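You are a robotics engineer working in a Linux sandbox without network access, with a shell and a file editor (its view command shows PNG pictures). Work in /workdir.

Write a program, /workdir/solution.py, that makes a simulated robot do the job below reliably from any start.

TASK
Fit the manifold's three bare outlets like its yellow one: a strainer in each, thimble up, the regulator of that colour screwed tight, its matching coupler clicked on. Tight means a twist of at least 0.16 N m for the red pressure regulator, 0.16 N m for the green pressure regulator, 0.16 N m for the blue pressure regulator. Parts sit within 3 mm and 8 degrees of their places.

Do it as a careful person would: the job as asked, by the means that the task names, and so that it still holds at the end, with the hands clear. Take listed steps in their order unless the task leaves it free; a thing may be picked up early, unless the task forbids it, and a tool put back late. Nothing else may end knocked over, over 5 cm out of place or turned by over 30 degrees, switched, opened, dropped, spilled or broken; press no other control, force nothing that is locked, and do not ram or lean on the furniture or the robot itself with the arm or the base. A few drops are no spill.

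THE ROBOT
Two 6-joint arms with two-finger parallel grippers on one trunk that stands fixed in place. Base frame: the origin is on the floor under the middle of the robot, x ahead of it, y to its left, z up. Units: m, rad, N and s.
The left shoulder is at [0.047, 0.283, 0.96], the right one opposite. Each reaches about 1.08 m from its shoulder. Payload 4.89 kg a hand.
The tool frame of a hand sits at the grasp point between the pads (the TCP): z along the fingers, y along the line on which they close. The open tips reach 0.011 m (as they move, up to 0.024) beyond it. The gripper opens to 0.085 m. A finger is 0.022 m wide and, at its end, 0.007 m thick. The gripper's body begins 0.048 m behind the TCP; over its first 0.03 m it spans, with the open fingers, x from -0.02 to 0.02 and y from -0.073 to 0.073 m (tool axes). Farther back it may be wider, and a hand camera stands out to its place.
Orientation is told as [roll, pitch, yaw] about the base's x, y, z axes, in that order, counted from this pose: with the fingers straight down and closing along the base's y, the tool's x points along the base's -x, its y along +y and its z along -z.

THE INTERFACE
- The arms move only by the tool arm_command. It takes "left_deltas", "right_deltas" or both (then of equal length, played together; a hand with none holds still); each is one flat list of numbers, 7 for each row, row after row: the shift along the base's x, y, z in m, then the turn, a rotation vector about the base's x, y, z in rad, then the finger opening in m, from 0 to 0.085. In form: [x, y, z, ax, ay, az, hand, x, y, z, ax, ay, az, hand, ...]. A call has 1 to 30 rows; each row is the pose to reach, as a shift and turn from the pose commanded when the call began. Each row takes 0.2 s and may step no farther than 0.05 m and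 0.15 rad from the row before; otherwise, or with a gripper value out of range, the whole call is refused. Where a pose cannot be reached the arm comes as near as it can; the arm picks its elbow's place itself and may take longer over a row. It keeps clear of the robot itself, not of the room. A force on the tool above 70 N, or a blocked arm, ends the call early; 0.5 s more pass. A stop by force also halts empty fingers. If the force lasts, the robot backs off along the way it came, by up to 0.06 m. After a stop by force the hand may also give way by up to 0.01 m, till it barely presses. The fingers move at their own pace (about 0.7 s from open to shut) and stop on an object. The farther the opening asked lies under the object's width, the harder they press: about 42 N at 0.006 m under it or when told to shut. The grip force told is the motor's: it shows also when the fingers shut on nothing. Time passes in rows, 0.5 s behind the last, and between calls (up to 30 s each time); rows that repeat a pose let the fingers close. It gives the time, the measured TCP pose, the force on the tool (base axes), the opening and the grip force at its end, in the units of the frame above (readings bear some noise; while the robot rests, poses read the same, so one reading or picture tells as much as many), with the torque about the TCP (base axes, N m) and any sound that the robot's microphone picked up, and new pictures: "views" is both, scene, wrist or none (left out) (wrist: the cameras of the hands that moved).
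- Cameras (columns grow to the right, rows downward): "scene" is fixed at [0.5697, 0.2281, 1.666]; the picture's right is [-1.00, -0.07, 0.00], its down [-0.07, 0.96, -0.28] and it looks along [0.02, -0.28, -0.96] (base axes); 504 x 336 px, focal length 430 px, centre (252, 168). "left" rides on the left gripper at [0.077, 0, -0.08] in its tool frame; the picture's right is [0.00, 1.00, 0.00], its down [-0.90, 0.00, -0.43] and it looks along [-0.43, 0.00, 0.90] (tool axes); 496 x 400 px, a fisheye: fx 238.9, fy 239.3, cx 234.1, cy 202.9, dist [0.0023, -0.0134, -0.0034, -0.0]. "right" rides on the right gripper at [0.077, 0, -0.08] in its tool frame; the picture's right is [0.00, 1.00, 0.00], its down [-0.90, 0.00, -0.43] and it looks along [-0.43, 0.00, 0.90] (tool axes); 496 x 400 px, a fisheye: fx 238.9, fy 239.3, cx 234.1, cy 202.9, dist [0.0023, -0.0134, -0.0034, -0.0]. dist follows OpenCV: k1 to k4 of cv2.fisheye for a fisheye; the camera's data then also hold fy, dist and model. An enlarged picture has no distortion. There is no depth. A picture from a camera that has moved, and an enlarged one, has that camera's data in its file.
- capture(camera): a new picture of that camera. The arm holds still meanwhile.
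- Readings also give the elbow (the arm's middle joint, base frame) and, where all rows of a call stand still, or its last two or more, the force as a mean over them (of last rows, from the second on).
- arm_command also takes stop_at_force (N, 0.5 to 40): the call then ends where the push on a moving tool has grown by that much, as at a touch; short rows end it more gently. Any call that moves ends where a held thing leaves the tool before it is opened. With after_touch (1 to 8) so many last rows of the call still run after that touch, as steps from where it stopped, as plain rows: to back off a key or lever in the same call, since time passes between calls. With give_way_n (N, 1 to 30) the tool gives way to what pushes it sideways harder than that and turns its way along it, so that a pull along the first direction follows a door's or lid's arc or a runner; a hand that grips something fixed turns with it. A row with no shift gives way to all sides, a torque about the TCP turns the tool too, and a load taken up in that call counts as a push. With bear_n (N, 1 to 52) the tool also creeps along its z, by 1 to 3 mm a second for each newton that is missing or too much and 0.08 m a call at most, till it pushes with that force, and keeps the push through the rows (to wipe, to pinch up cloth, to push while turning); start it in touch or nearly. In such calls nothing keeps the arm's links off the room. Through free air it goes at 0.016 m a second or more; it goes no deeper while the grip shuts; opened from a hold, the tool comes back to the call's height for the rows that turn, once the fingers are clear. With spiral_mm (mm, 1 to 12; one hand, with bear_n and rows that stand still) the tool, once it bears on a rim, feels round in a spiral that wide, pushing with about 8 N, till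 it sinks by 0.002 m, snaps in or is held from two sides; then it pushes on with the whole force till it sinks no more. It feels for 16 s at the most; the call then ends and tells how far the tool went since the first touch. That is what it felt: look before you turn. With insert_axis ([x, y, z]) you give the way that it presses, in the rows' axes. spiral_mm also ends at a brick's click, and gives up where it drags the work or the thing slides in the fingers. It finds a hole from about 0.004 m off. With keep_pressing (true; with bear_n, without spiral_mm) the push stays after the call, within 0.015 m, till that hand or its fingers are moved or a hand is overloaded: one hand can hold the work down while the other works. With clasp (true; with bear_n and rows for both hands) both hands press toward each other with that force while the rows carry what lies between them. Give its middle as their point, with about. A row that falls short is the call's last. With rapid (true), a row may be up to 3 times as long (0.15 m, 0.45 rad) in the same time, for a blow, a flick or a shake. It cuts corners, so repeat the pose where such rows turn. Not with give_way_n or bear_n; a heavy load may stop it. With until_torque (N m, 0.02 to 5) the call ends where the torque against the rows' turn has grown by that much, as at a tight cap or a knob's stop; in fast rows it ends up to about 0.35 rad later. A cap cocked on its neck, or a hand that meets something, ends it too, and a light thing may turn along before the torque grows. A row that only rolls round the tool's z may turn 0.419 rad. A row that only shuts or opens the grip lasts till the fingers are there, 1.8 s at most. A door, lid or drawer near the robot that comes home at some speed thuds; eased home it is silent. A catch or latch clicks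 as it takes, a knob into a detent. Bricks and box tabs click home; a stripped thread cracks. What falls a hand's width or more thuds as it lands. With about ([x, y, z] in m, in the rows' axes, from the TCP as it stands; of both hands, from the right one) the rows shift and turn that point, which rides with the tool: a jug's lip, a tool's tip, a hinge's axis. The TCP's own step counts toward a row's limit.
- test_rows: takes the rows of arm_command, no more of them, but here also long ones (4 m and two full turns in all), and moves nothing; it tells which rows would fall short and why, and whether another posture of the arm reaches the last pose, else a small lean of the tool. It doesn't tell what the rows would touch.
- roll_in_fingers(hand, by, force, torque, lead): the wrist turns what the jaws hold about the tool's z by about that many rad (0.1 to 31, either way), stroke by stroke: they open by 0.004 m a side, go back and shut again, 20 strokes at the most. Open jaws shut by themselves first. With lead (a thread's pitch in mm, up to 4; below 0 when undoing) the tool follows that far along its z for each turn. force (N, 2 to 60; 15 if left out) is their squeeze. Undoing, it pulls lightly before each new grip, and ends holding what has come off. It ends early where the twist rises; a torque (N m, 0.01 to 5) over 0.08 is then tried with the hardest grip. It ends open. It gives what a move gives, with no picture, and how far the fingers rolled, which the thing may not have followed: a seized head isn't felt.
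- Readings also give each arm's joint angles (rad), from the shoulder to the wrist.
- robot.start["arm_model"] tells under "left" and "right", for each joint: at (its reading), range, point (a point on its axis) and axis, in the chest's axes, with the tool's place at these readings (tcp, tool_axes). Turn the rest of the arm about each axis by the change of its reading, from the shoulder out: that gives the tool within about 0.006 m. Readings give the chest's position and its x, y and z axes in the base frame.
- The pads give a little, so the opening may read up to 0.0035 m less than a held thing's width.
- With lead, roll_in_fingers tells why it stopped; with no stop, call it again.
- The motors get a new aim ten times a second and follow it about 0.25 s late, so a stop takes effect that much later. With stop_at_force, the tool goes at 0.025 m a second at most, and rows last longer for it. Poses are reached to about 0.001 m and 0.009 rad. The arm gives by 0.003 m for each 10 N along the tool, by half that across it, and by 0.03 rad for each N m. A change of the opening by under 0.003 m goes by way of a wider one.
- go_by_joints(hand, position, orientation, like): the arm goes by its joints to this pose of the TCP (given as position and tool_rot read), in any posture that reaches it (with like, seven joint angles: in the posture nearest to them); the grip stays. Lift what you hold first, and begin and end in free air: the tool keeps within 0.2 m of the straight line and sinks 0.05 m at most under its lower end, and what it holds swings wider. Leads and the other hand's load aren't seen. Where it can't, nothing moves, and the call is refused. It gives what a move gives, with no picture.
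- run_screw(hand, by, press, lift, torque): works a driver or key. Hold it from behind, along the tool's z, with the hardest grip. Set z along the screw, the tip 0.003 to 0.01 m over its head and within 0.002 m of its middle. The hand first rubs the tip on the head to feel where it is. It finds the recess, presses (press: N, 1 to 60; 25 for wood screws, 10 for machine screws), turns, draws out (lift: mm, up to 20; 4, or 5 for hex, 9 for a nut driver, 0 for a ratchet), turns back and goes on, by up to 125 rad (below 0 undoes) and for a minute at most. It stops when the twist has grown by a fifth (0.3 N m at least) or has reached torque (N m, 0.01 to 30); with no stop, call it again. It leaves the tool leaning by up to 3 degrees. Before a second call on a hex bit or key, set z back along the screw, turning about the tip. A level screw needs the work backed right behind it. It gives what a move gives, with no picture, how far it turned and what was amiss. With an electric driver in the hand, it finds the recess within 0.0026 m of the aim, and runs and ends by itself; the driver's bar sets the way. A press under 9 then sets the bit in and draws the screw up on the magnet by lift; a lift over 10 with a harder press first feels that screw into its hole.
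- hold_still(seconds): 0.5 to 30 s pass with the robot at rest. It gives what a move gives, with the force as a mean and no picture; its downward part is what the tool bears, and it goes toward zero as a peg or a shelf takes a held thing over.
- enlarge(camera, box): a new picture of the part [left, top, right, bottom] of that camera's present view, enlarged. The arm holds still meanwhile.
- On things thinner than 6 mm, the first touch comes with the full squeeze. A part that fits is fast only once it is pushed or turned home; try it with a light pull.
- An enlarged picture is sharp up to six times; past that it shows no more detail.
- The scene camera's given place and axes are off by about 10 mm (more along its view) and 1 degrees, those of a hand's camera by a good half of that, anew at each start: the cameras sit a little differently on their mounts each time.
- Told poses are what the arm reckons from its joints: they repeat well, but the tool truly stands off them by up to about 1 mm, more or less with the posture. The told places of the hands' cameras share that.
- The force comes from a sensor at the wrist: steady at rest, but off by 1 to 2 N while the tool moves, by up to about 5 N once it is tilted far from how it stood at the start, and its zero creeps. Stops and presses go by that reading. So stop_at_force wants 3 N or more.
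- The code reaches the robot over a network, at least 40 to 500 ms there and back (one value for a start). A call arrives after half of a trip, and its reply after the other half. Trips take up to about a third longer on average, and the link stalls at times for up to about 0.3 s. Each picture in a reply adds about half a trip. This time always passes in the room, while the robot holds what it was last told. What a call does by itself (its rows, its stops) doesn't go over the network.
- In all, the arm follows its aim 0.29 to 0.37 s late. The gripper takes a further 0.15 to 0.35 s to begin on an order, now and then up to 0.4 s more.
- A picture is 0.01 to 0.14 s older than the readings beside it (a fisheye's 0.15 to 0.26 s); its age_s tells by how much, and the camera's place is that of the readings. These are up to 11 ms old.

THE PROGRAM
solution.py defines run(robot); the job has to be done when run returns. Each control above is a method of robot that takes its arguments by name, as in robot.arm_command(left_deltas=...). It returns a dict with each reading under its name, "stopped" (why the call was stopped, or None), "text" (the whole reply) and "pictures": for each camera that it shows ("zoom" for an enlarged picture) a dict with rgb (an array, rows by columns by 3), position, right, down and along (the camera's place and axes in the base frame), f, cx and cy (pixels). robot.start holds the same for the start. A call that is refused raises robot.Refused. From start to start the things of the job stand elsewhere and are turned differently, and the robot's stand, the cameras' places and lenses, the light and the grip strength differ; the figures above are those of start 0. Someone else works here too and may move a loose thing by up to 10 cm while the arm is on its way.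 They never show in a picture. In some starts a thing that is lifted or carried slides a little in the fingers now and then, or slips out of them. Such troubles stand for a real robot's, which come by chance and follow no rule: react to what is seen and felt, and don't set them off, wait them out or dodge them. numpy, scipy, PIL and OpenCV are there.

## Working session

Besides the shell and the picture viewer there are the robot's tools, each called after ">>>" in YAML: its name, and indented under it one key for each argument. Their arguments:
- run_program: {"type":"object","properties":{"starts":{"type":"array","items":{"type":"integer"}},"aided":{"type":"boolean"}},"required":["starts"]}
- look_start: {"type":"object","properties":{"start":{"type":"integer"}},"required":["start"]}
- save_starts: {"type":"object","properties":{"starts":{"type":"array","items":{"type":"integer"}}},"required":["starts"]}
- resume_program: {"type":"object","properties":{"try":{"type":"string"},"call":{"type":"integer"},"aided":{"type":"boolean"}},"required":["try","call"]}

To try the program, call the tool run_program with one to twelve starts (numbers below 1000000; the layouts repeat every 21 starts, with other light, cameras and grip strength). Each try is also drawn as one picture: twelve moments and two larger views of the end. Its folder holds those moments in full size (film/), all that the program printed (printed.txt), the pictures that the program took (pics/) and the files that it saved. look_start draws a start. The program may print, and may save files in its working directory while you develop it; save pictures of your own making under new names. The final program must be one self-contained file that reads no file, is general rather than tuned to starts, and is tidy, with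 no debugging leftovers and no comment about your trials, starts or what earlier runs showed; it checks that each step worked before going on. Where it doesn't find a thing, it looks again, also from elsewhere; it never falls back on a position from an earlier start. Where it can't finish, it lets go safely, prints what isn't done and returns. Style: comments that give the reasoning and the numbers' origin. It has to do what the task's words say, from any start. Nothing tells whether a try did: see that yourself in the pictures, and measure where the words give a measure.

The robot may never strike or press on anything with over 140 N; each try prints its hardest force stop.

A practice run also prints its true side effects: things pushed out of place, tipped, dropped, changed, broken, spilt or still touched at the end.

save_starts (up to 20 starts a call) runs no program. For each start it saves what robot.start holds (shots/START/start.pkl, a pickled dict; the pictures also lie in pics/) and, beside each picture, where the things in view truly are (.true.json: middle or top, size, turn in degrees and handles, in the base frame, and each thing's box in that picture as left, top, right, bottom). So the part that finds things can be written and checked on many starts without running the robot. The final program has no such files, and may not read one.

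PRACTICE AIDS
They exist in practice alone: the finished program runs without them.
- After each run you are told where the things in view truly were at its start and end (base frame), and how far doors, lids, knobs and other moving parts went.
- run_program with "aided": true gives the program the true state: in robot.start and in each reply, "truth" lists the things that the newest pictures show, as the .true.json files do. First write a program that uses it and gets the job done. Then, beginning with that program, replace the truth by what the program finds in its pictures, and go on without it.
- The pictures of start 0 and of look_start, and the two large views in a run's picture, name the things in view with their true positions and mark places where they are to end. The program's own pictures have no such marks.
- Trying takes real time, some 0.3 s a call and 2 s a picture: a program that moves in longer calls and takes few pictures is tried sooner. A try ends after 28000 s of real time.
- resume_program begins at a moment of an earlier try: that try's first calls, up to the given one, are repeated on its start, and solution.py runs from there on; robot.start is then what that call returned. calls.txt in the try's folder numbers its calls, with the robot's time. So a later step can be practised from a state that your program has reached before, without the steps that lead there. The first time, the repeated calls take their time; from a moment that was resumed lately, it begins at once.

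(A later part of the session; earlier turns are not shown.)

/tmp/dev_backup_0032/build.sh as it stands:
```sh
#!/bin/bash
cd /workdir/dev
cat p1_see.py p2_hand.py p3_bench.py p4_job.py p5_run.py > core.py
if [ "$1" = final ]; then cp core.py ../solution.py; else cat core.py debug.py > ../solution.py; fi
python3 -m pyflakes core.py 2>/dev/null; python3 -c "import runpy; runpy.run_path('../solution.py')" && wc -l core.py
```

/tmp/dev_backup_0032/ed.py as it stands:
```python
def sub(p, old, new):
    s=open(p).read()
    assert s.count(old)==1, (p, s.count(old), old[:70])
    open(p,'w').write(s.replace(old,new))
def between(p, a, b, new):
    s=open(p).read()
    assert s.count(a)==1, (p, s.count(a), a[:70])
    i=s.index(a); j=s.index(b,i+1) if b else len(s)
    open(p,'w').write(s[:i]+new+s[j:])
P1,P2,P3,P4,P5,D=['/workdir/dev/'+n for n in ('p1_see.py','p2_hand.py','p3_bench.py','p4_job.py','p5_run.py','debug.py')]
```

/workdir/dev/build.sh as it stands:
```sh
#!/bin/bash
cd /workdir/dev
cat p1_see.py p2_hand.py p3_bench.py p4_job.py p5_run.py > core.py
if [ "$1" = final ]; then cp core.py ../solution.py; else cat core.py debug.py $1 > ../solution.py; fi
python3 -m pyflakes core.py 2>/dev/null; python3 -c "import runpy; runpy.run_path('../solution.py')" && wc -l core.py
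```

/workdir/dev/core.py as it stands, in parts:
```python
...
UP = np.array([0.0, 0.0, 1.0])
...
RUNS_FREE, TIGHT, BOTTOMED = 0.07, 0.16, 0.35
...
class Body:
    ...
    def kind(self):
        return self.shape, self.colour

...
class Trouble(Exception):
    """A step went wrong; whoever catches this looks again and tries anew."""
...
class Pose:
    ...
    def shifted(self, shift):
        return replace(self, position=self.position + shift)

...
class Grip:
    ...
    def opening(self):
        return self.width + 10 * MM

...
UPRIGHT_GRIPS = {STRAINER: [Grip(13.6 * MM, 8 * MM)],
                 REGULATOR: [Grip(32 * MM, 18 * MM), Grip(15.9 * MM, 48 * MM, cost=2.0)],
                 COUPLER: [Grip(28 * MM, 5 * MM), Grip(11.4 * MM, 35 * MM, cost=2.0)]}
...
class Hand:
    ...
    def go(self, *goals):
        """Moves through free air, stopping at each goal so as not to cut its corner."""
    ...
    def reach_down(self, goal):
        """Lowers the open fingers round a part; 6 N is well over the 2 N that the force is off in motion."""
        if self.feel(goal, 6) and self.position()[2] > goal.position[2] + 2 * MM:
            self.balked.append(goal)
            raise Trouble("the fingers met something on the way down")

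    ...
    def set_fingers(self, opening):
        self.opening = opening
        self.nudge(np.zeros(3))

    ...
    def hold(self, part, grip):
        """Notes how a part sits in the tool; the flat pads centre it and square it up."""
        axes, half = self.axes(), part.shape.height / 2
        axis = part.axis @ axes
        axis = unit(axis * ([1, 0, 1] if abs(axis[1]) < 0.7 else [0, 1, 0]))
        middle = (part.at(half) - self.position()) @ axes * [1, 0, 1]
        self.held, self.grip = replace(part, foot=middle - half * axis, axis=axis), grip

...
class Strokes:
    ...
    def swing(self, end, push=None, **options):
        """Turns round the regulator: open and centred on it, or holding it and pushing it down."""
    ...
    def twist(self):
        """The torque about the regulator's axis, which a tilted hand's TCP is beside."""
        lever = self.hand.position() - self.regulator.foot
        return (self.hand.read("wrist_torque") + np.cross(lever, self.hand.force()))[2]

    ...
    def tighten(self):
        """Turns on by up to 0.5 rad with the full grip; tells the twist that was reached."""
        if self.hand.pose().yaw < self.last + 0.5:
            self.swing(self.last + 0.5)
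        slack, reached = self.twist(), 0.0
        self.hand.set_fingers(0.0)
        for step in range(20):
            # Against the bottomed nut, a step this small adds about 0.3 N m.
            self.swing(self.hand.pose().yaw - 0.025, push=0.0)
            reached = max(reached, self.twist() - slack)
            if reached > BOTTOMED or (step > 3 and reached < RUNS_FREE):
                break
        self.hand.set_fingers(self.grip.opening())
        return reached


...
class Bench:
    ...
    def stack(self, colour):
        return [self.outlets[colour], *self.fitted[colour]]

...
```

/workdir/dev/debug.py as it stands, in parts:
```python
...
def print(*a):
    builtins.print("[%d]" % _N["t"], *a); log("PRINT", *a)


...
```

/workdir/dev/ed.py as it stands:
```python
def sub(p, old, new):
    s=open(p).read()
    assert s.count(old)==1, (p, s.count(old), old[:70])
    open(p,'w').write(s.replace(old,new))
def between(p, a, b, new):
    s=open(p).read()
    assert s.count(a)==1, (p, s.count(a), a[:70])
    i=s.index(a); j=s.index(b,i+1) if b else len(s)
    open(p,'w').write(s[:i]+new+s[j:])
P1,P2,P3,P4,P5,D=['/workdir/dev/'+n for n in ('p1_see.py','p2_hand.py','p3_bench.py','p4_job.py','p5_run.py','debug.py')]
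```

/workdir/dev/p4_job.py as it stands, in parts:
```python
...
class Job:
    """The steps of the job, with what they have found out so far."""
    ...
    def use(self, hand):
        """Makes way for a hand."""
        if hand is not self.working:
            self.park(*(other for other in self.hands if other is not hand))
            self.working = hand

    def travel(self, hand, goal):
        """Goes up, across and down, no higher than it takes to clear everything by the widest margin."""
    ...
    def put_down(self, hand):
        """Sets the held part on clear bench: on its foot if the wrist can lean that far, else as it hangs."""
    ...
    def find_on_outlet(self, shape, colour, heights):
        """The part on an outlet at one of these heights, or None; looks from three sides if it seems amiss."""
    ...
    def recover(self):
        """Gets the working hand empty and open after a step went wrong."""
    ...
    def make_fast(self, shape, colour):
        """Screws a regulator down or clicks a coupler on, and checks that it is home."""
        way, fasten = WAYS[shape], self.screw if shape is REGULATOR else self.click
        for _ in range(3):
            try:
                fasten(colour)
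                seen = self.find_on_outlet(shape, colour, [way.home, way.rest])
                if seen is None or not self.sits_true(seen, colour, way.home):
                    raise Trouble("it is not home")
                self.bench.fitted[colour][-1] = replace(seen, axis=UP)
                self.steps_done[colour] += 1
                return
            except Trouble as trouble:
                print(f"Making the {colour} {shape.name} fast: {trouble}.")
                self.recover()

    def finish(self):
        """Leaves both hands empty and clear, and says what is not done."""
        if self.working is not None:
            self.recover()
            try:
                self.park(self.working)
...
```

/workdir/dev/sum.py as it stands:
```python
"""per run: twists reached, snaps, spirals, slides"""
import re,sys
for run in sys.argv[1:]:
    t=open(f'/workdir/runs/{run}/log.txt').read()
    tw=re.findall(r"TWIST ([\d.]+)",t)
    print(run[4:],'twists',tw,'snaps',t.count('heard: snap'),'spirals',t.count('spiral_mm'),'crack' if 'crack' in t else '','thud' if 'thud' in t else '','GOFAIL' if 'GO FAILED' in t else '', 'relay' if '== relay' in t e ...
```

>>> run_program:
  starts: [89,90,91,92,93,94,95,96,97,98,99,110]

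```text
start 89: the program ran to its end; ended at 740 s after 376 calls; force stops 0; side effects: none; picture: runs/034_start89/film.png
truly, at the start (base frame, m): thimble strainer middle [0.823, -0.196, 0.731], turned -179.0 degrees; thimble strainer middle [0.897, 0.208, 0.731], turned 61.0 degrees; thimble strainer middle [0.774, -0.157, 0.731], turned 45.0 degrees; red pressure regulator middle [0.86, -0.092, 0.752], turned -133.0 degrees; red hose coupler middle [0.727, 0.366, 0.744], turned -25.0 degrees; green pressure regulator middle [0.724, 0.197, 0.752], turned 105.0 degrees; green hose coupler middle [0.656, -0.139, 0.744], turned -112.0 degrees; blue pressure regulator middle [0.772, 0.07, 0.752], turned -4.0 degrees; blue hose coupler middle [0.728, -0.092, 0.744], turned -127.0 degrees
truly, at the end (base frame, m): thimble strainer middle [0.825, -0.068, 0.793], turned -179.0 degrees; thimble strainer middle [0.825, 0.075, 0.793], turned 84.0 degrees; thimble strainer middle [0.825, 0.004, 0.793], turned 45.0 degrees; red pressure regulator middle [0.825, 0.076, 0.809], turned 122.0 degrees; red hose coupler middle [0.825, 0.076, 0.846], turned -25.0 degrees; green pressure regulator middle [0.825, 0.004, 0.809], turned 106.0 degrees; green hose coupler middle [0.825, 0.004, 0.846], turned -111.0 degrees; blue pressure regulator middle [0.825, -0.068, 0.809], turned 18.0 degrees; blue hose coupler middle [0.825, -0.068, 0.846], turned -127.0 degrees
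[640] The coupler for the red outlet: the part is no longer where it was.
[739] end, real seconds 653 cpu 35

start 90: the program ran to its end; ended at 596 s after 348 calls; force stops 0; side effects: none; picture: runs/034_start90/film.png
truly, at the start (base frame, m): thimble strainer middle [0.728, -0.31, 0.731], turned -152.0 degrees; thimble strainer middle [0.711, -0.146, 0.731], turned 73.0 degrees; thimble strainer middle [0.753, -0.175, 0.731], turned 84.0 degrees; red pressure regulator middle [0.659, -0.174, 0.752], turned 171.0 degrees; red hose coupler middle [0.747, 0.107, 0.744], turned -143.0 degrees; green pressure regulator middle [0.763, -0.113, 0.752], turned 131.0 degrees; green hose coupler middle [0.723, -0.36, 0.744], turned 98.0 degrees; blue pressure regulator middle [0.686, -0.24, 0.752], turned 135.0 degrees; blue hose coupler middle [0.638, -0.372, 0.744], turned -109.0 degrees
truly, at the end (base frame, m): thimble strainer middle [0.825, -0.218, 0.793], turned 169.0 degrees; thimble strainer middle [0.825, -0.074, 0.793], turned 43.0 degrees; thimble strainer middle [0.825, -0.146, 0.793], turned 46.0 degrees; red pressure regulator middle [0.825, -0.074, 0.809], turned 125.0 degrees; red hose coupler middle [0.825, -0.074, 0.846], turned -142.0 degrees; green pressure regulator middle [0.825, -0.146, 0.809], turned 131.0 degrees; green hose coupler middle [0.825, -0.146, 0.846], turned 100.0 degrees; blue pressure regulator middle [0.825, -0.218, 0.809], turned 105.0 degrees; blue hose coupler middle [0.825, -0.218, 0.846], turned -109.0 degrees
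[596] end, real seconds 570 cpu 33

start 91: the program ran to its end; ended at 611 s after 354 calls; force stops 0; side effects: none; picture: runs/034_start91/film.png
truly, at the start (base frame, m): thimble strainer middle [0.662, -0.159, 0.731], turned -32.0 degrees; thimble strainer middle [0.732, -0.275, 0.731], turned 99.0 degrees; thimble strainer middle [0.761, -0.043, 0.731], turned 38.0 degrees; red pressure regulator middle [0.79, -0.153, 0.752], turned -15.0 degrees; red hose coupler middle [0.731, 0.006, 0.744], turned 26.0 degrees; green pressure regulator middle [0.659, 0.241, 0.752], turned 140.0 degrees; green hose coupler middle [0.757, 0.122, 0.744], turned 130.0 degrees; blue pressure regulator middle [0.866, -0.013, 0.752], turned -27.0 degrees; blue hose coupler middle [0.712, -0.098, 0.744], turned -80.0 degrees
truly, at the end (base frame, m): thimble strainer middle [0.824, -0.047, 0.793], turned -31.0 degrees; thimble strainer middle [0.825, -0.119, 0.793], turned 104.0 degrees; thimble strainer middle [0.825, 0.025, 0.793], turned 83.0 degrees; red pressure regulator middle [0.825, 0.026, 0.809], turned -68.0 degrees; red hose coupler middle [0.825, 0.026, 0.846], turned 26.0 degrees; green pressure regulator middle [0.825, -0.046, 0.809], turned 140.0 degrees; green hose coupler middle [0.825, -0.046, 0.846], turned 130.0 degrees; blue pressure regulator middle [0.825, -0.118, 0.809], turned -27.0 degrees; blue hose coupler middle [0.825, -0.118, 0.846], turned -77.0 degrees
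[610] end, real seconds 602 cpu 38

start 92: the program ran to its end; ended at 724 s after 396 calls; force stops 0; side effects: none; picture: runs/034_start92/film.png
truly, at the start (base frame, m): thimble strainer middle [0.696, 0.043, 0.731], turned -88.0 degrees; thimble strainer middle [0.64, 0.209, 0.731], turned 5.0 degrees; thimble strainer middle [0.657, 0.025, 0.731], turned -77.0 degrees; red pressure regulator middle [0.772, -0.168, 0.752], turned 143.0 degrees; red hose coupler middle [0.747, 0.043, 0.744], turned 37.0 degrees; green pressure regulator middle [0.715, 0.238, 0.752], turned 56.0 degrees; green hose coupler middle [0.768, -0.092, 0.744], turned 165.0 degrees; blue pressure regulator middle [0.656, 0.094, 0.752], turned 105.0 degrees; blue hose coupler middle [0.889, -0.155, 0.744], turned 57.0 degrees; measuring jug middle [1.03, -0.18, 0.792], turned 70.0 degrees
truly, at the end (base frame, m): thimble strainer middle [0.825, 0.004, 0.793], turned -79.0 degrees; thimble strainer middle [0.825, 0.076, 0.793], turned 28.0 degrees; thimble strainer middle [0.825, -0.068, 0.793], turned -41.0 degrees; red pressure regulator middle [0.825, 0.076, 0.809], turned -172.0 degrees; red hose coupler middle [0.825, 0.076, 0.846], turned 37.0 degrees; green pressure regulator middle [0.825, 0.004, 0.809], turned 27.0 degrees; green hose coupler middle [0.825, 0.004, 0.846], turned 180.0 degrees; blue pressure regulator middle [0.825, -0.068, 0.809], turned 105.0 degrees; blue hose coupler middle [0.825, -0.068, 0.846], turned 48.0 degrees
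[724] end, real seconds 651 cpu 29

start 93: the program ran to its end; ended at 660 s after 358 calls; force stops 0; side effects: none; picture: runs/034_start93/film.png
truly, at the start (base frame, m): thimble strainer middle [0.768, 0.079, 0.731], turned 75.0 degrees; thimble strainer middle [0.749, -0.223, 0.731], turned -33.0 degrees; thimble strainer middle [0.704, -0.023, 0.731], turned -172.0 degrees; red pressure regulator middle [0.714, -0.11, 0.752], turned 163.0 degrees; red hose coupler middle [0.852, 0.262, 0.744], turned 18.0 degrees; green pressure regulator middle [0.711, 0.235, 0.752], turned 31.0 degrees; green hose coupler middle [0.84, -0.173, 0.744], turned -91.0 degrees; blue pressure regulator middle [0.876, 0.032, 0.752], turned 146.0 degrees; blue hose coupler middle [0.751, 0.175, 0.744], turned 54.0 degrees
truly, at the end (base frame, m): thimble strainer middle [0.825, 0.076, 0.793], turned 97.0 degrees; thimble strainer middle [0.825, -0.068, 0.793], turned -34.0 degrees; thimble strainer middle [0.825, 0.004, 0.793], turned -171.0 degrees; red pressure regulator middle [0.825, 0.076, 0.809], turned 125.0 degrees; red hose coupler middle [0.825, 0.076, 0.846], turned 17.0 degrees; green pressure regulator middle [0.825, 0.004, 0.809], turned 31.0 degrees; green hose coupler middle [0.825, 0.004, 0.846], turned -68.0 degrees; blue pressure regulator middle [0.825, -0.068, 0.809], turned 161.0 degrees; blue hose coupler middle [0.825, -0.068, 0.846], turned 54.0 degrees
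[659] end, real seconds 618 cpu 32

start 94: the program ran to its end; ended at 639 s after 353 calls; force stops 0; side effects: none; picture: runs/034_start94/film.png
truly, at the start (base frame, m): thimble strainer middle [0.783, 0.124, 0.731], turned 35.0 degrees; thimble strainer middle [0.855, -0.303, 0.731], turned -49.0 degrees; thimble strainer middle [0.819, -0.224, 0.731], turned -107.0 degrees; red pressure regulator middle [0.693, -0.21, 0.752], turned -20.0 degrees; red hose coupler middle [0.723, -0.094, 0.744], turned -43.0 degrees; green pressure regulator middle [0.81, 0.207, 0.752], turned -126.0 degrees; green hose coupler middle [0.619, -0.236, 0.744], turned 51.0 degrees; blue pressure regulator middle [0.824, -0.099, 0.752], turned 47.0 degrees; blue hose coupler middle [0.629, 0.01, 0.744], turned -34.0 degrees
truly, at the end (base frame, m): thimble strainer middle [0.775, -0.074, 0.793], turned 6.0 degrees; thimble strainer middle [0.775, -0.219, 0.793], turned -49.0 degrees; thimble strainer middle [0.775, -0.146, 0.793], turned -106.0 degrees; red pressure regulator middle [0.775, -0.074, 0.809], turned -64.0 degrees; red hose coupler middle [0.775, -0.074, 0.846], turned -28.0 degrees; green pressure regulator middle [0.775, -0.146, 0.809], turned -156.0 degrees; green hose coupler middle [0.775, -0.146, 0.846], turned 50.0 degrees; blue pressure regulator middle [0.775, -0.218, 0.809], turned 47.0 degrees; blue hose coupler middle [0.775, -0.218, 0.846], turned -35.0 degrees
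[639] end, real seconds 609 cpu 42

start 95: the program ran to its end; ended at 579 s after 339 calls; force stops 0; side effects: none; picture: runs/034_start95/film.png
truly, at the start (base frame, m): thimble strainer middle [0.737, 0.013, 0.731], turned -156.0 degrees; thimble strainer middle [0.625, 0.209, 0.731], turned -12.0 degrees; thimble strainer middle [0.699, 0.135, 0.731], turned -95.0 degrees; red pressure regulator middle [0.627, 0.069, 0.752], turned -37.0 degrees; red hose coupler middle [0.633, -0.019, 0.744], turned -117.0 degrees; green pressure regulator middle [0.827, 0.165, 0.752], turned -42.0 degrees; green hose coupler middle [0.705, 0.196, 0.744], turned -157.0 degrees; blue pressure regulator middle [0.767, 0.296, 0.752], turned 106.0 degrees; blue hose coupler middle [0.84, 0.06, 0.744], turned -73.0 degrees
truly, at the end (base frame, m): thimble strainer middle [0.775, 0.004, 0.793], turned -49.0 degrees; red pressure regulator middle [0.775, 0.076, 0.809], turned -74.0 degrees; red hose coupler middle [0.775, 0.076, 0.846], turned -116.0 degrees; green pressure regulator middle [0.775, 0.004, 0.809], turned 11.0 degrees; green hose coupler middle [0.775, 0.004, 0.846], turned -157.0 degrees; blue pressure regulator middle [0.775, -0.068, 0.809], turned 105.0 degrees; blue hose coupler middle [0.775, -0.068, 0.846], turned -88.0 degrees
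[579] end, real seconds 562 cpu 38

start 96: the program ran to its end; ended at 504 s after 327 calls; force stops 0; side effects: none; picture: runs/034_start96/film.png
truly, at the start (base frame, m): thimble strainer middle [0.628, 0.321, 0.731], turned 12.0 degrees; thimble strainer middle [0.472, 0.464, 0.731], turned 23.0 degrees; thimble strainer middle [0.51, 0.427, 0.731], turned 124.0 degrees; red pressure regulator middle [0.52, 0.517, 0.752], turned 128.0 degrees; red hose coupler middle [0.598, 0.386, 0.744], turned -100.0 degrees; green pressure regulator middle [0.355, 0.704, 0.752], turned 51.0 degrees; green hose coupler middle [0.777, 0.362, 0.744], turned -19.0 degrees; blue pressure regulator middle [0.719, 0.533, 0.752], turned 110.0 degrees; blue hose coupler middle [0.734, 0.411, 0.744], turned 54.0 degrees
truly, at the end (base frame, m): thimble strainer middle [0.702, 0.465, 0.793], turned 11.0 degrees; thimble strainer middle [0.6, 0.566, 0.793], turned -4.0 degrees; thimble strainer middle [0.651, 0.516, 0.793], turned 123.0 degrees; red pressure regulator middle [0.6, 0.567, 0.809], turned 90.0 degrees; red hose coupler middle [0.6, 0.567, 0.846], turned -99.0 degrees; green pressure regulator middle [0.651, 0.516, 0.809], turned 51.0 degrees; green hose coupler middle [0.651, 0.516, 0.846], turned -50.0 degrees; blue pressure regulator middle [0.702, 0.465, 0.809], turned 86.0 degrees; blue hose coupler middle [0.702, 0.465, 0.846], turned 1.0 degrees; top tool cabinet drawer middle [0.645, -0.645, 0.852], slid to 0.0 (shut 0.0, open 0.375)
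truly, parts that move: top tool cabinet drawer slides from 0 (shut) to 375 (open) mm: 0 at the start, 0 to 0 on the way, 0 at the end
[504] end, real seconds 489 cpu 24

start 97: the program ran to its end; ended at 568 s after 362 calls; force stops 0; side effects: none; picture: runs/034_start97/film.png
truly, at the start (base frame, m): thimble strainer middle [0.637, 0.171, 0.731], turned -114.0 degrees; thimble strainer middle [0.563, -0.013, 0.731], turned 81.0 degrees; thimble strainer middle [0.582, -0.056, 0.731], turned -166.0 degrees; red pressure regulator middle [0.564, -0.186, 0.752], turned -156.0 degrees; red hose coupler middle [0.74, 0.144, 0.744], turned 126.0 degrees; green pressure regulator middle [0.534, 0.057, 0.752], turned -135.0 degrees; green hose coupler middle [0.736, 0.012, 0.744], turned -110.0 degrees; blue pressure regulator middle [0.634, 0.006, 0.752], turned -128.0 degrees; blue hose coupler middle [0.499, -0.191, 0.744], turned -143.0 degrees; sealed battery No. 2 middle [0.81, -0.08, 0.77], turned -93.0 degrees; measuring jug middle [0.88, -0.23, 0.792], turned 70.0 degrees
truly, at the end (base frame, m): thimble strainer middle [0.675, 0.026, 0.793], turned -70.0 degrees; thimble strainer middle [0.675, -0.046, 0.793], turned 88.0 degrees; thimble strainer middle [0.675, -0.118, 0.793], turned -166.0 degrees; red pressure regulator middle [0.675, 0.026, 0.809], turned -111.0 degrees; red hose coupler middle [0.675, 0.026, 0.846], turned 140.0 degrees; green pressure regulator middle [0.675, -0.046, 0.809], turned -135.0 degrees; green hose coupler middle [0.675, -0.046, 0.846], turned -124.0 degrees; blue pressure regulator middle [0.675, -0.118, 0.809], turned -106.0 degrees; blue hose coupler middle [0.675, -0.118, 0.846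], turned -144.0 degrees
[567] end, real seconds 561 cpu 38

start 98: the program ran to its end; ended at 667 s after 386 calls; force stops 0; side effects: none; picture: runs/034_start98/film.png
truly, at the start (base frame, m): thimble strainer middle [0.835, -0.15, 0.731], turned -153.0 degrees; thimble strainer middle [0.817, 0.252, 0.731], turned -63.0 degrees; thimble strainer middle [0.777, -0.15, 0.731], turned -174.0 degrees; red pressure regulator middle [0.723, -0.23, 0.752], turned -152.0 degrees; red hose coupler middle [0.714, 0.269, 0.744], turned 156.0 degrees; green pressure regulator middle [0.767, 0.19, 0.752], turned -5.0 degrees; green hose coupler middle [0.797, -0.055, 0.744], turned 27.0 degrees; blue pressure regulator middle [0.931, -0.021, 0.752], turned 150.0 degrees; blue hose coupler middle [0.95, -0.204, 0.744], turned 37.0 degrees
truly, at the end (base frame, m): thimble strainer middle [0.875, -0.068, 0.793], turned -161.0 degrees; thimble strainer middle [0.875, 0.076, 0.793], turned -94.0 degrees; thimble strainer middle [0.875, 0.004, 0.793], turned -172.0 degrees; red pressure regulator middle [0.875, 0.076, 0.809], turned -107.0 degrees; red hose coupler middle [0.875, 0.076, 0.846], turned 157.0 degrees; green pressure regulator middle [0.875, 0.004, 0.809], turned -4.0 degrees; green hose coupler middle [0.875, 0.004, 0.846], turned 27.0 degrees; blue pressure regulator middle [0.875, -0.068, 0.809], turned 172.0 degrees; blue hose coupler middle [0.875, -0.068, 0.846], turned 37.0 degrees
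[666] end, real seconds 646 cpu 35

start 99: the program ran to its end; ended at 642 s after 380 calls; force stops 0; side effects: none; picture: runs/034_start99/film.png
truly, at the start (base frame, m): thimble strainer middle [0.906, -0.222, 0.731], turned -79.0 degrees; thimble strainer middle [0.836, -0.04, 0.731], turned 61.0 degrees; thimble strainer middle [0.776, -0.22, 0.731], turned -165.0 degrees; red pressure regulator middle [0.69, 0.07, 0.752], turned 150.0 degrees; red hose coupler middle [0.856, 0.159, 0.744], turned 163.0 degrees; green pressure regulator middle [0.748, -0.16, 0.752], turned -124.0 degrees; green hose coupler middle [0.709, -0.087, 0.744], turned 166.0 degrees; blue pressure regulator middle [0.801, 0.044, 0.752], turned 110.0 degrees; blue hose coupler middle [0.724, -0.246, 0.744], turned -112.0 degrees
truly, at the end (base frame, m): thimble strainer middle [0.875, -0.024, 0.793], turned 84.0 degrees; thimble strainer middle [0.875, -0.095, 0.793], turned -150.0 degrees; red pressure regulator middle [0.875, -0.024, 0.809], turned -165.0 degrees; red hose coupler middle [0.875, -0.024, 0.846], turned 178.0 degrees; green pressure regulator middle [0.875, -0.096, 0.809], turned -125.0 degrees; green hose coupler middle [0.875, -0.096, 0.846], turned 166.0 degrees; blue pressure regulator middle [0.875, -0.168, 0.809], turned 118.0 degrees; blue hose coupler middle [0.875, -0.168, 0.846], turned -112.0 degrees
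[641] end, real seconds 596 cpu 31

start 110: the program ran to its end; ended at 571 s after 349 calls; force stops 0; side effects: none; picture: runs/034_start110/film.png
truly, at the start (base frame, m): thimble strainer middle [0.823, -0.196, 0.731], turned -179.0 degrees; thimble strainer middle [0.897, 0.208, 0.731], turned 61.0 degrees; thimble strainer middle [0.774, -0.157, 0.731], turned 45.0 degrees; red pressure regulator middle [0.86, -0.092, 0.752], turned -133.0 degrees; red hose coupler middle [0.727, 0.366, 0.744], turned -25.0 degrees; green pressure regulator middle [0.724, 0.197, 0.752], turned 105.0 degrees; green hose coupler middle [0.656, -0.139, 0.744], turned -112.0 degrees; blue pressure regulator middle [0.772, 0.07, 0.752], turned -4.0 degrees; blue hose coupler middle [0.728, -0.092, 0.744], turned -127.0 degrees
truly, at the end (base frame, m): thimble strainer middle [0.825, -0.069, 0.793], turned -179.0 degrees; thimble strainer middle [0.825, 0.076, 0.793], turned 84.0 degrees; thimble strainer middle [0.825, 0.003, 0.793], turned 45.0 degrees; red pressure regulator middle [0.825, 0.076, 0.809], turned 136.0 degrees; red hose coupler middle [0.825, 0.076, 0.846], turned -26.0 degrees; green pressure regulator middle [0.825, 0.004, 0.809], turned 105.0 degrees; green hose coupler middle [0.825, 0.004, 0.846], turned -111.0 degrees; blue pressure regulator middle [0.825, -0.068, 0.809], turned -4.0 degrees; blue hose coupler middle [0.825, -0.068, 0.846], turned -127.0 degrees
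[571] end, real seconds 563 cpu 37
```

```bash
cd /workdir; python3 dev/sum.py $(ls runs | grep ^034_) | cut -c1-150; cd dev; python3 - <<'E'
from ed import *
sub(P4, """                print(f"Making the {colour} {shape.name} fast: {trouble}.")
                self.recover()
""", """                print(f"Making the {colour} {shape.name} fast: {trouble}.")
                self.recover()
            if self.find_on_outlet(shape, colour, [way.home, way.rest]) is None:
                # It has been knocked or taken off, so it has to be found and set on anew.
                self.bench.fitted[colour].pop()
                self.steps_done[colour] -= 1
                raise Trouble("it is no longer on the outlet")
""")
E
cat > exp_take.py <<'E'


# ---- practice-only: take a part off its outlet without telling the program
LIMIT = 3000
_T = set()
_mf = Job.make_fast
def _mf2(self, shape, colour):
    if shape not in _T:
        _T.add(shape)
        bench = self.bench
        part = bench.fitted[colour].pop()
        keep = replace(part, foot=part.foot.copy())
        bench.loose.append(part)
        plan = self.plan(part, part, bench.stack(colour), UPRIGHT_GRIPS[shape][:1] + [replace(UPRIGHT_GRIPS[shape][0], tilt=t) for t in (0.1, 0.2, 0.3)])
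        hand = plan.hand; self.use(hand); hand.opening = plan.grip.opening()
        pose = plan.grip.pose(part, plan.pick_yaw)
        self.travel(hand, pose.shifted(0.06 * UP)); hand.reach_down(pose); hand.set_fingers(0.0); hand.hold(part, plan.grip)
        bench.loose.remove(part)
        hand.go(pose.shifted(0.04 * UP))
        self.put_down(hand)
        bench.loose = [p for p in bench.loose if p.kind() != keep.kind()]
        bench.fitted[colour].append(keep)
        print("TAKEN", colour, shape.name)
    return _mf(self, shape, colour)
Job.make_fast = _mf2
E
./build.sh exp_take.py
```

```text
start110 twists ['0.38', '0.42', '0.39'] snaps 3 spirals 0    
start89 twists ['0.44', '0.54', '0.81'] snaps 3 spirals 0    
start90 twists ['0.43', '0.62', '0.61'] snaps 3 spirals 0    
start91 twists ['0.37', '0.40', '0.44'] snaps 3 spirals 1    
start92 twists ['0.37', '0.33', '0.39', '0.32', '0.40'] snaps 3 spirals 0    
start93 twists ['0.52', '0.73', '0.50'] snaps 3 spirals 0    
start94 twists ['0.61', '0.58', '0.43'] snaps 3 spirals 1    
start95 twists ['0.64', '0.40', '0.73'] snaps 3 spirals 0    
start96 twists ['0.47', '0.68', '0.71'] snaps 3 spirals 0    
start97 twists ['0.40', '0.38', '0.39'] snaps 3 spirals 0    
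start98 twists ['0.67', '0.45', '0.38'] snaps 3 spirals 0    
start99 twists ['0.50', '0.41', '0.38'] snaps 3 spirals 0    
1694 core.py
```

>>> run_program:
  starts: [80,97]

```text
start 80: the program ran to its end; ended at 559 s after 375 calls; force stops 2, the hardest at 70 N; side effects: none; picture: runs/035_start80/film.png
truly, at the start (base frame, m): thimble strainer middle [0.701, -0.033, 0.731], turned 86.0 degrees; thimble strainer middle [0.696, 0.258, 0.731], turned -172.0 degrees; thimble strainer middle [0.653, 0.122, 0.731], turned 124.0 degrees; red pressure regulator middle [0.746, -0.179, 0.752], turned -150.0 degrees; red hose coupler middle [0.685, 0.068, 0.744], turned -94.0 degrees; green pressure regulator middle [0.83, -0.065, 0.752], turned -146.0 degrees; green hose coupler middle [0.831, -0.155, 0.744], turned 137.0 degrees; blue pressure regulator middle [0.837, 0.013, 0.752], turned 174.0 degrees; blue hose coupler middle [0.697, -0.267, 0.744], turned 88.0 degrees
truly, at the end (base frame, m): thimble strainer middle [0.775, -0.047, 0.793], turned 85.0 degrees; thimble strainer middle [0.774, 0.026, 0.793], turned 159.0 degrees; thimble strainer middle [0.775, -0.119, 0.793], turned 118.0 degrees; red pressure regulator middle [0.775, 0.026, 0.809], turned 135.0 degrees; red hose coupler middle [0.775, 0.026, 0.846], turned -95.0 degrees; green pressure regulator middle [0.775, -0.046, 0.809], turned -153.0 degrees; green hose coupler middle [0.775, -0.046, 0.846], turned 136.0 degrees; blue pressure regulator middle [0.775, -0.118, 0.814], turned 177.0 degrees; blue hose coupler middle [0.697, -0.267, 0.744], turned 88.0 degrees
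[77] The strainer for the green outlet: the fingers did not close on the part.
[186] The regulator for the blue outlet: the right hand did not get there (stopped in row 3 (right hand): the force on the tool passed its limit at 70 N (the readings are from after the stop); the commanded pose is now the measured one).
[188] Putting a part down: the part slipped and hangs by its neck.
[190] Putting a part down: the part slipped out of the fingers.
[453] TAKEN red coupler
[465] Making the red coupler fast: it did not click.
[477] The coupler for the red outlet: it is no longer on the outlet.
[559] Not done on the blue outlet: tightening, coupler, clicking.
[559] end, real seconds 468 cpu 46

start 97: the program ran to its end; ended at 830 s after 528 calls; force stops 0; side effects: none; picture: runs/035_start97/film.png
truly, at the start (base frame, m): thimble strainer middle [0.637, 0.171, 0.731], turned -114.0 degrees; thimble strainer middle [0.563, -0.013, 0.731], turned 81.0 degrees; thimble strainer middle [0.582, -0.056, 0.731], turned -166.0 degrees; red pressure regulator middle [0.564, -0.186, 0.752], turned -156.0 degrees; red hose coupler middle [0.74, 0.144, 0.744], turned 126.0 degrees; green pressure regulator middle [0.534, 0.057, 0.752], turned -135.0 degrees; green hose coupler middle [0.736, 0.012, 0.744], turned -110.0 degrees; blue pressure regulator middle [0.634, 0.006, 0.752], turned -128.0 degrees; blue hose coupler middle [0.499, -0.191, 0.744], turned -143.0 degrees; sealed battery No. 2 middle [0.81, -0.08, 0.77], turned -93.0 degrees; measuring jug middle [0.88, -0.23, 0.792], turned 70.0 degrees
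truly, at the end (base frame, m): red pressure regulator middle [0.675, 0.026, 0.809], turned -119.0 degrees; red hose coupler middle [0.675, 0.026, 0.846], turned 141.0 degrees; green pressure regulator middle [0.675, -0.046, 0.809], turned -166.0 degrees; green hose coupler middle [0.675, -0.046, 0.846], turned -125.0 degrees; blue pressure regulator middle [0.675, -0.118, 0.809], turned -128.0 degrees; blue hose coupler middle [0.675, -0.118, 0.846], turned -143.0 degrees
[187] TAKEN green regulator
[334] Making the green regulator fast: the regulator does not get tight.
[349] The regulator for the green outlet: it is no longer on the outlet.
[696] TAKEN blue coupler
[706] Making the blue coupler fast: it did not click.
[717] The coupler for the blue outlet: it is no longer on the outlet.
[830] end, real seconds 629 cpu 39
```

```bash
cd /workdir; for s in 89 93 95 96 92; do grep -h -E "^-?[0-9]\.[0-9][0-9] " runs/034_start$s/log.txt | cut -c1-170; done; grep -l -i crack runs/*/log.txt runs/*/printed.txt 2>/dev/null | head
```

```text
0.05 0.07 0.06 0.10 0.14 0.14 0.14 0.15 0.18 0.19 0.21 0.21 0.24 0.27 0.22 0.29 0.26 0.13 0.29 0.44 [ 322.3 #173] TWIST 0.44
0.14 0.14 0.18 0.17 0.20 0.19 0.24 0.24 0.26 0.27 0.27 0.21 0.24 0.31 0.22 0.29 0.33 0.55 [ 459.4 #239] TWIST 0.54
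0.13 0.14 0.14 0.17 0.18 0.23 0.21 0.24 0.28 0.29 0.26 0.26 0.27 0.31 0.80 [ 591.6 #302] TWIST 0.81
0.18 0.22 0.22 0.24 0.25 0.25 0.27 0.28 0.27 0.29 0.50 [ 275.2 #158] TWIST 0.52
0.15 0.16 0.19 0.19 0.16 0.16 0.21 0.22 0.24 0.27 0.26 0.27 0.29 0.27 0.70 [ 393.4 #221] TWIST 0.73
0.16 0.17 0.18 0.20 0.22 0.23 0.25 0.26 0.27 0.28 0.29 0.29 0.30 0.51 [ 519.8 #285] TWIST 0.50
0.26 0.29 0.29 0.28 0.32 0.33 0.64 [ 246.9 #153] TWIST 0.64
0.20 0.28 0.30 0.30 0.26 0.32 0.41 [ 357.7 #209] TWIST 0.40
0.28 0.30 0.30 0.28 0.29 0.73 [ 460.8 #267] TWIST 0.73
0.25 0.26 0.28 0.26 0.28 0.27 0.29 0.47 [ 207.3 #145] TWIST 0.47
-0.01 0.29 0.23 0.25 0.67 [ 296.3 #197] TWIST 0.68
0.22 0.22 0.26 0.27 0.31 0.30 0.25 0.28 0.71 [ 391.6 #253] TWIST 0.71
0.22 0.25 0.20 0.24 0.27 0.24 0.31 0.27 0.28 0.30 0.30 0.30 0.30 0.30 0.37 [ 277.9 #162] TWIST 0.37
0.20 0.20 0.24 0.21 0.23 0.31 0.28 0.29 0.29 0.32 0.34 0.26 0.27 0.27 0.21 0.23 0.21 0.27 0.32 0.27 [ 411.3 #231] TWIST 0.33
0.29 0.32 0.37 [ 419.8 #236] TWIST 0.39
0.12 0.12 0.13 0.13 0.18 0.21 0.20 0.22 0.25 0.26 0.28 0.28 0.28 0.27 0.31 0.29 0.28 0.29 0.30 0.27 [ 565.7 #308] TWIST 0.32
0.28 0.28 0.23 0.19 0.20 0.18 0.19 0.30 0.39 [ 583.0 #319] TWIST 0.40
```

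```bash
cd /workdir/dev; python3 - <<'E'
from ed import *
sub(P2, """        slack, reached = self.twist(), 0.0
        self.hand.set_fingers(0.0)
        for step in range(20):
            # Against the bottomed nut, a step this small adds about 0.3 N m.
            self.swing(self.hand.pose().yaw - 0.025, push=0.0)
            reached = max(reached, self.twist() - slack)
            if reached > BOTTOMED or (step > 3 and reached < RUNS_FREE):
                break
""", """        slack, reached, turned = self.twist(), 0.0, 0.0
        self.hand.set_fingers(0.0)
        while turned < 0.5 and reached < BOTTOMED and (turned < 0.12 or reached > RUNS_FREE):
            # Against the bottomed nut each 0.01 rad adds up to 0.2 N m, so the last steps are the smallest.
            step = 0.025 if reached < 0.25 else 0.0125
            self.swing(self.hand.pose().yaw - step, push=0.0)
            reached, turned = max(reached, self.twist() - slack), turned + step
""")
E
./build.sh
```

```text
1693 core.py
```

>>> run_program:
  starts: [89,92,93,95,86,111,112,113]

```text
start 89: the program ran to its end; ended at 802 s after 408 calls; force stops 0; side effects: none; picture: runs/036_start89/film.png
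truly, at the start (base frame, m): thimble strainer middle [0.823, -0.196, 0.731], turned -179.0 degrees; thimble strainer middle [0.897, 0.208, 0.731], turned 61.0 degrees; thimble strainer middle [0.774, -0.157, 0.731], turned 45.0 degrees; red pressure regulator middle [0.86, -0.092, 0.752], turned -133.0 degrees; red hose coupler middle [0.727, 0.366, 0.744], turned -25.0 degrees; green pressure regulator middle [0.724, 0.197, 0.752], turned 105.0 degrees; green hose coupler middle [0.656, -0.139, 0.744], turned -112.0 degrees; blue pressure regulator middle [0.772, 0.07, 0.752], turned -4.0 degrees; blue hose coupler middle [0.728, -0.092, 0.744], turned -127.0 degrees
truly, at the end (base frame, m): thimble strainer middle [0.825, -0.068, 0.793], turned -179.0 degrees; thimble strainer middle [0.824, 0.076, 0.793], turned 85.0 degrees; thimble strainer middle [0.825, 0.004, 0.793], turned 45.0 degrees; red pressure regulator middle [0.825, 0.076, 0.809], turned 122.0 degrees; red hose coupler middle [0.825, 0.076, 0.846], turned -26.0 degrees; green pressure regulator middle [0.825, 0.004, 0.809], turned 105.0 degrees; green hose coupler middle [0.825, 0.004, 0.846], turned -111.0 degrees; blue pressure regulator middle [0.825, -0.068, 0.809], turned 18.0 degrees; blue hose coupler middle [0.825, -0.068, 0.846], turned -127.0 degrees
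[801] end, real seconds 789 cpu 34

start 92: the program ran to its end; ended at 663 s after 357 calls; force stops 0; side effects: none; picture: runs/036_start92/film.png
truly, at the start (base frame, m): thimble strainer middle [0.696, 0.043, 0.731], turned -88.0 degrees; thimble strainer middle [0.64, 0.209, 0.731], turned 5.0 degrees; thimble strainer middle [0.657, 0.025, 0.731], turned -77.0 degrees; red pressure regulator middle [0.772, -0.168, 0.752], turned 143.0 degrees; red hose coupler middle [0.747, 0.043, 0.744], turned 37.0 degrees; green pressure regulator middle [0.715, 0.238, 0.752], turned 56.0 degrees; green hose coupler middle [0.768, -0.092, 0.744], turned 165.0 degrees; blue pressure regulator middle [0.656, 0.094, 0.752], turned 105.0 degrees; blue hose coupler middle [0.889, -0.155, 0.744], turned 57.0 degrees; measuring jug middle [1.03, -0.18, 0.792], turned 70.0 degrees
truly, at the end (base frame, m): thimble strainer middle [0.825, 0.004, 0.793], turned -80.0 degrees; thimble strainer middle [0.825, 0.076, 0.793], turned 28.0 degrees; thimble strainer middle [0.825, -0.068, 0.793], turned -77.0 degrees; red pressure regulator middle [0.825, 0.076, 0.809], turned -172.0 degrees; red hose coupler middle [0.825, 0.076, 0.846], turned 37.0 degrees; green pressure regulator middle [0.825, 0.004, 0.809], turned 26.0 degrees; green hose coupler middle [0.825, 0.004, 0.846], turned 165.0 degrees; blue pressure regulator middle [0.825, -0.068, 0.809], turned 104.0 degrees; blue hose coupler middle [0.825, -0.068, 0.846], turned 48.0 degrees
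[663] end, real seconds 700 cpu 28

start 93: the program ran to its end; ended at 689 s after 376 calls; force stops 0; side effects: none; picture: runs/036_start93/film.png
truly, at the start (base frame, m): thimble strainer middle [0.768, 0.079, 0.731], turned 75.0 degrees; thimble strainer middle [0.749, -0.223, 0.731], turned -33.0 degrees; thimble strainer middle [0.704, -0.023, 0.731], turned -172.0 degrees; red pressure regulator middle [0.714, -0.11, 0.752], turned 163.0 degrees; red hose coupler middle [0.852, 0.262, 0.744], turned 18.0 degrees; green pressure regulator middle [0.711, 0.235, 0.752], turned 31.0 degrees; green hose coupler middle [0.84, -0.173, 0.744], turned -91.0 degrees; blue pressure regulator middle [0.876, 0.032, 0.752], turned 146.0 degrees; blue hose coupler middle [0.751, 0.175, 0.744], turned 54.0 degrees
truly, at the end (base frame, m): thimble strainer middle [0.825, 0.076, 0.793], turned 97.0 degrees; thimble strainer middle [0.825, -0.068, 0.793], turned -34.0 degrees; thimble strainer middle [0.825, 0.004, 0.793], turned -171.0 degrees; red pressure regulator middle [0.825, 0.076, 0.809], turned -152.0 degrees; red hose coupler middle [0.825, 0.076, 0.846], turned 17.0 degrees; green pressure regulator middle [0.825, 0.004, 0.809], turned 31.0 degrees; green hose coupler middle [0.825, 0.004, 0.846], turned -69.0 degrees; blue pressure regulator middle [0.825, -0.068, 0.809], turned 168.0 degrees; blue hose coupler middle [0.825, -0.068, 0.846], turned 54.0 degrees
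[688] end, real seconds 722 cpu 32

start 95: the program ran to its end; ended at 666 s after 399 calls; force stops 0; side effects: none; picture: runs/036_start95/film.png
truly, at the start (base frame, m): thimble strainer middle [0.737, 0.013, 0.731], turned -156.0 degrees; thimble strainer middle [0.625, 0.209, 0.731], turned -12.0 degrees; thimble strainer middle [0.699, 0.135, 0.731], turned -95.0 degrees; red pressure regulator middle [0.627, 0.069, 0.752], turned -37.0 degrees; red hose coupler middle [0.633, -0.019, 0.744], turned -117.0 degrees; green pressure regulator middle [0.827, 0.165, 0.752], turned -42.0 degrees; green hose coupler middle [0.705, 0.196, 0.744], turned -157.0 degrees; blue pressure regulator middle [0.767, 0.296, 0.752], turned 106.0 degrees; blue hose coupler middle [0.84, 0.06, 0.744], turned -73.0 degrees
truly, at the end (base frame, m): thimble strainer middle [0.775, 0.004, 0.793], turned -96.0 degrees; red pressure regulator middle [0.775, 0.076, 0.809], turned -74.0 degrees; red hose coupler middle [0.775, 0.076, 0.846], turned -117.0 degrees; green pressure regulator middle [0.775, 0.004, 0.809], turned -82.0 degrees; green hose coupler middle [0.775, 0.004, 0.846], turned -158.0 degrees; blue pressure regulator middle [0.775, -0.068, 0.809], turned 106.0 degrees; blue hose coupler middle [0.775, -0.068, 0.846], turned -88.0 degrees
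[393] The regulator for the green outlet: the part is no longer where it was.
[665] end, real seconds 703 cpu 41

start 86: the program ran to its end; ended at 1166 s after 575 calls; force stops 0; side effects: none; picture: runs/036_start86/film.png
truly, at the start (base frame, m): thimble strainer middle [0.812, 0.297, 0.731], turned 22.0 degrees; thimble strainer middle [0.789, -0.098, 0.731], turned -26.0 degrees; thimble strainer middle [0.735, -0.144, 0.731], turned -125.0 degrees; red pressure regulator middle [0.746, 0.095, 0.752], turned 68.0 degrees; red hose coupler middle [0.769, -0.026, 0.744], turned 102.0 degrees; green pressure regulator middle [0.872, 0.198, 0.752], turned -118.0 degrees; green hose coupler middle [0.853, -0.184, 0.744], turned 86.0 degrees; blue pressure regulator middle [0.938, 0.174, 0.752], turned -81.0 degrees; blue hose coupler middle [0.886, -0.035, 0.744], turned 89.0 degrees
truly, at the end (base frame, m): red pressure regulator middle [0.925, 0.026, 0.809], turned 83.0 degrees; red hose coupler middle [0.925, 0.026, 0.846], turned 117.0 degrees; green pressure regulator middle [0.925, -0.046, 0.809], turned -119.0 degrees; green hose coupler middle [0.925, -0.046, 0.846], turned 86.0 degrees; blue pressure regulator middle [0.925, -0.118, 0.809], turned 30.0 degrees; blue hose coupler middle [0.925, -0.118, 0.846], turned 82.0 degrees
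[152] The strainer for the red outlet: the fingers did not close on the part.
[1166] end, real seconds 1115 cpu 42

start 111: the program ran to its end; ended at 622 s after 394 calls; force stops 0; side effects: none; picture: runs/036_start111/film.png
truly, at the start (base frame, m): thimble strainer middle [0.728, -0.31, 0.731], turned -152.0 degrees; thimble strainer middle [0.711, -0.146, 0.731], turned 73.0 degrees; thimble strainer middle [0.753, -0.175, 0.731], turned 84.0 degrees; red pressure regulator middle [0.659, -0.174, 0.752], turned 171.0 degrees; red hose coupler middle [0.747, 0.107, 0.744], turned -143.0 degrees; green pressure regulator middle [0.763, -0.113, 0.752], turned 131.0 degrees; green hose coupler middle [0.723, -0.36, 0.744], turned 98.0 degrees; blue pressure regulator middle [0.686, -0.24, 0.752], turned 135.0 degrees; blue hose coupler middle [0.638, -0.372, 0.744], turned -109.0 degrees
truly, at the end (base frame, m): thimble strainer middle [0.825, -0.218, 0.793], turned 168.0 degrees; thimble strainer middle [0.825, -0.074, 0.793], turned 104.0 degrees; thimble strainer middle [0.825, -0.146, 0.793], turned 47.0 degrees; red pressure regulator middle [0.825, -0.074, 0.809], turned 133.0 degrees; red hose coupler middle [0.825, -0.074, 0.846], turned -142.0 degrees; green pressure regulator middle [0.825, -0.146, 0.809], turned 131.0 degrees; green hose coupler middle [0.825, -0.146, 0.846], turned 98.0 degrees; blue pressure regulator middle [0.825, -0.218, 0.809], turned 113.0 degrees; blue hose coupler middle [0.825, -0.218, 0.846], turned -109.0 degrees
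[541] The coupler for the red outlet: the part is no longer where it was.
[622] end, real seconds 692 cpu 29

start 112: the program ran to its end; ended at 623 s after 383 calls; force stops 0; side effects: none; picture: runs/036_start112/film.png
truly, at the start (base frame, m): thimble strainer middle [0.662, -0.159, 0.731], turned -32.0 degrees; thimble strainer middle [0.732, -0.275, 0.731], turned 99.0 degrees; thimble strainer middle [0.761, -0.043, 0.731], turned 38.0 degrees; red pressure regulator middle [0.79, -0.153, 0.752], turned -15.0 degrees; red hose coupler middle [0.731, 0.006, 0.744], turned 26.0 degrees; green pressure regulator middle [0.659, 0.241, 0.752], turned 140.0 degrees; green hose coupler middle [0.757, 0.122, 0.744], turned 130.0 degrees; blue pressure regulator middle [0.866, -0.013, 0.752], turned -27.0 degrees; blue hose coupler middle [0.712, -0.098, 0.744], turned -80.0 degrees
truly, at the end (base frame, m): thimble strainer middle [0.825, -0.046, 0.793], turned -32.0 degrees; thimble strainer middle [0.825, -0.118, 0.793], turned 100.0 degrees; thimble strainer middle [0.825, 0.026, 0.793], turned 23.0 degrees; red pressure regulator middle [0.825, 0.026, 0.809], turned -75.0 degrees; red hose coupler middle [0.825, 0.026, 0.846], turned 26.0 degrees; green pressure regulator middle [0.825, -0.046, 0.809], turned 140.0 degrees; green hose coupler middle [0.825, -0.046, 0.846], turned 114.0 degrees; blue pressure regulator middle [0.825, -0.118, 0.809], turned -27.0 degrees; blue hose coupler middle [0.825, -0.118, 0.846], turned -79.0 degrees
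[622] end, real seconds 663 cpu 31

start 113: the program ran to its end; ended at 702 s after 380 calls; force stops 0; side effects: none; picture: runs/036_start113/film.png
truly, at the start (base frame, m): thimble strainer middle [0.696, 0.043, 0.731], turned -88.0 degrees; thimble strainer middle [0.64, 0.209, 0.731], turned 5.0 degrees; thimble strainer middle [0.657, 0.025, 0.731], turned -77.0 degrees; red pressure regulator middle [0.772, -0.168, 0.752], turned 143.0 degrees; red hose coupler middle [0.747, 0.043, 0.744], turned 37.0 degrees; green pressure regulator middle [0.715, 0.238, 0.752], turned 56.0 degrees; green hose coupler middle [0.768, -0.092, 0.744], turned 165.0 degrees; blue pressure regulator middle [0.656, 0.094, 0.752], turned 105.0 degrees; blue hose coupler middle [0.889, -0.155, 0.744], turned 57.0 degrees
truly, at the end (base frame, m): thimble strainer middle [0.825, 0.004, 0.793], turned -73.0 degrees; thimble strainer middle [0.824, 0.076, 0.793], turned 28.0 degrees; thimble strainer middle [0.825, -0.068, 0.793], turned -41.0 degrees; red pressure regulator middle [0.825, 0.076, 0.809], turned -172.0 degrees; red hose coupler middle [0.825, 0.076, 0.846], turned 39.0 degrees; green pressure regulator middle [0.825, 0.004, 0.809], turned 26.0 degrees; green hose coupler middle [0.825, 0.004, 0.846], turned 129.0 degrees; blue pressure regulator middle [0.825, -0.068, 0.809], turned 104.0 degrees; blue hose coupler middle [0.825, -0.068, 0.846], turned 49.0 degrees
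[702] end, real seconds 715 cpu 35
```

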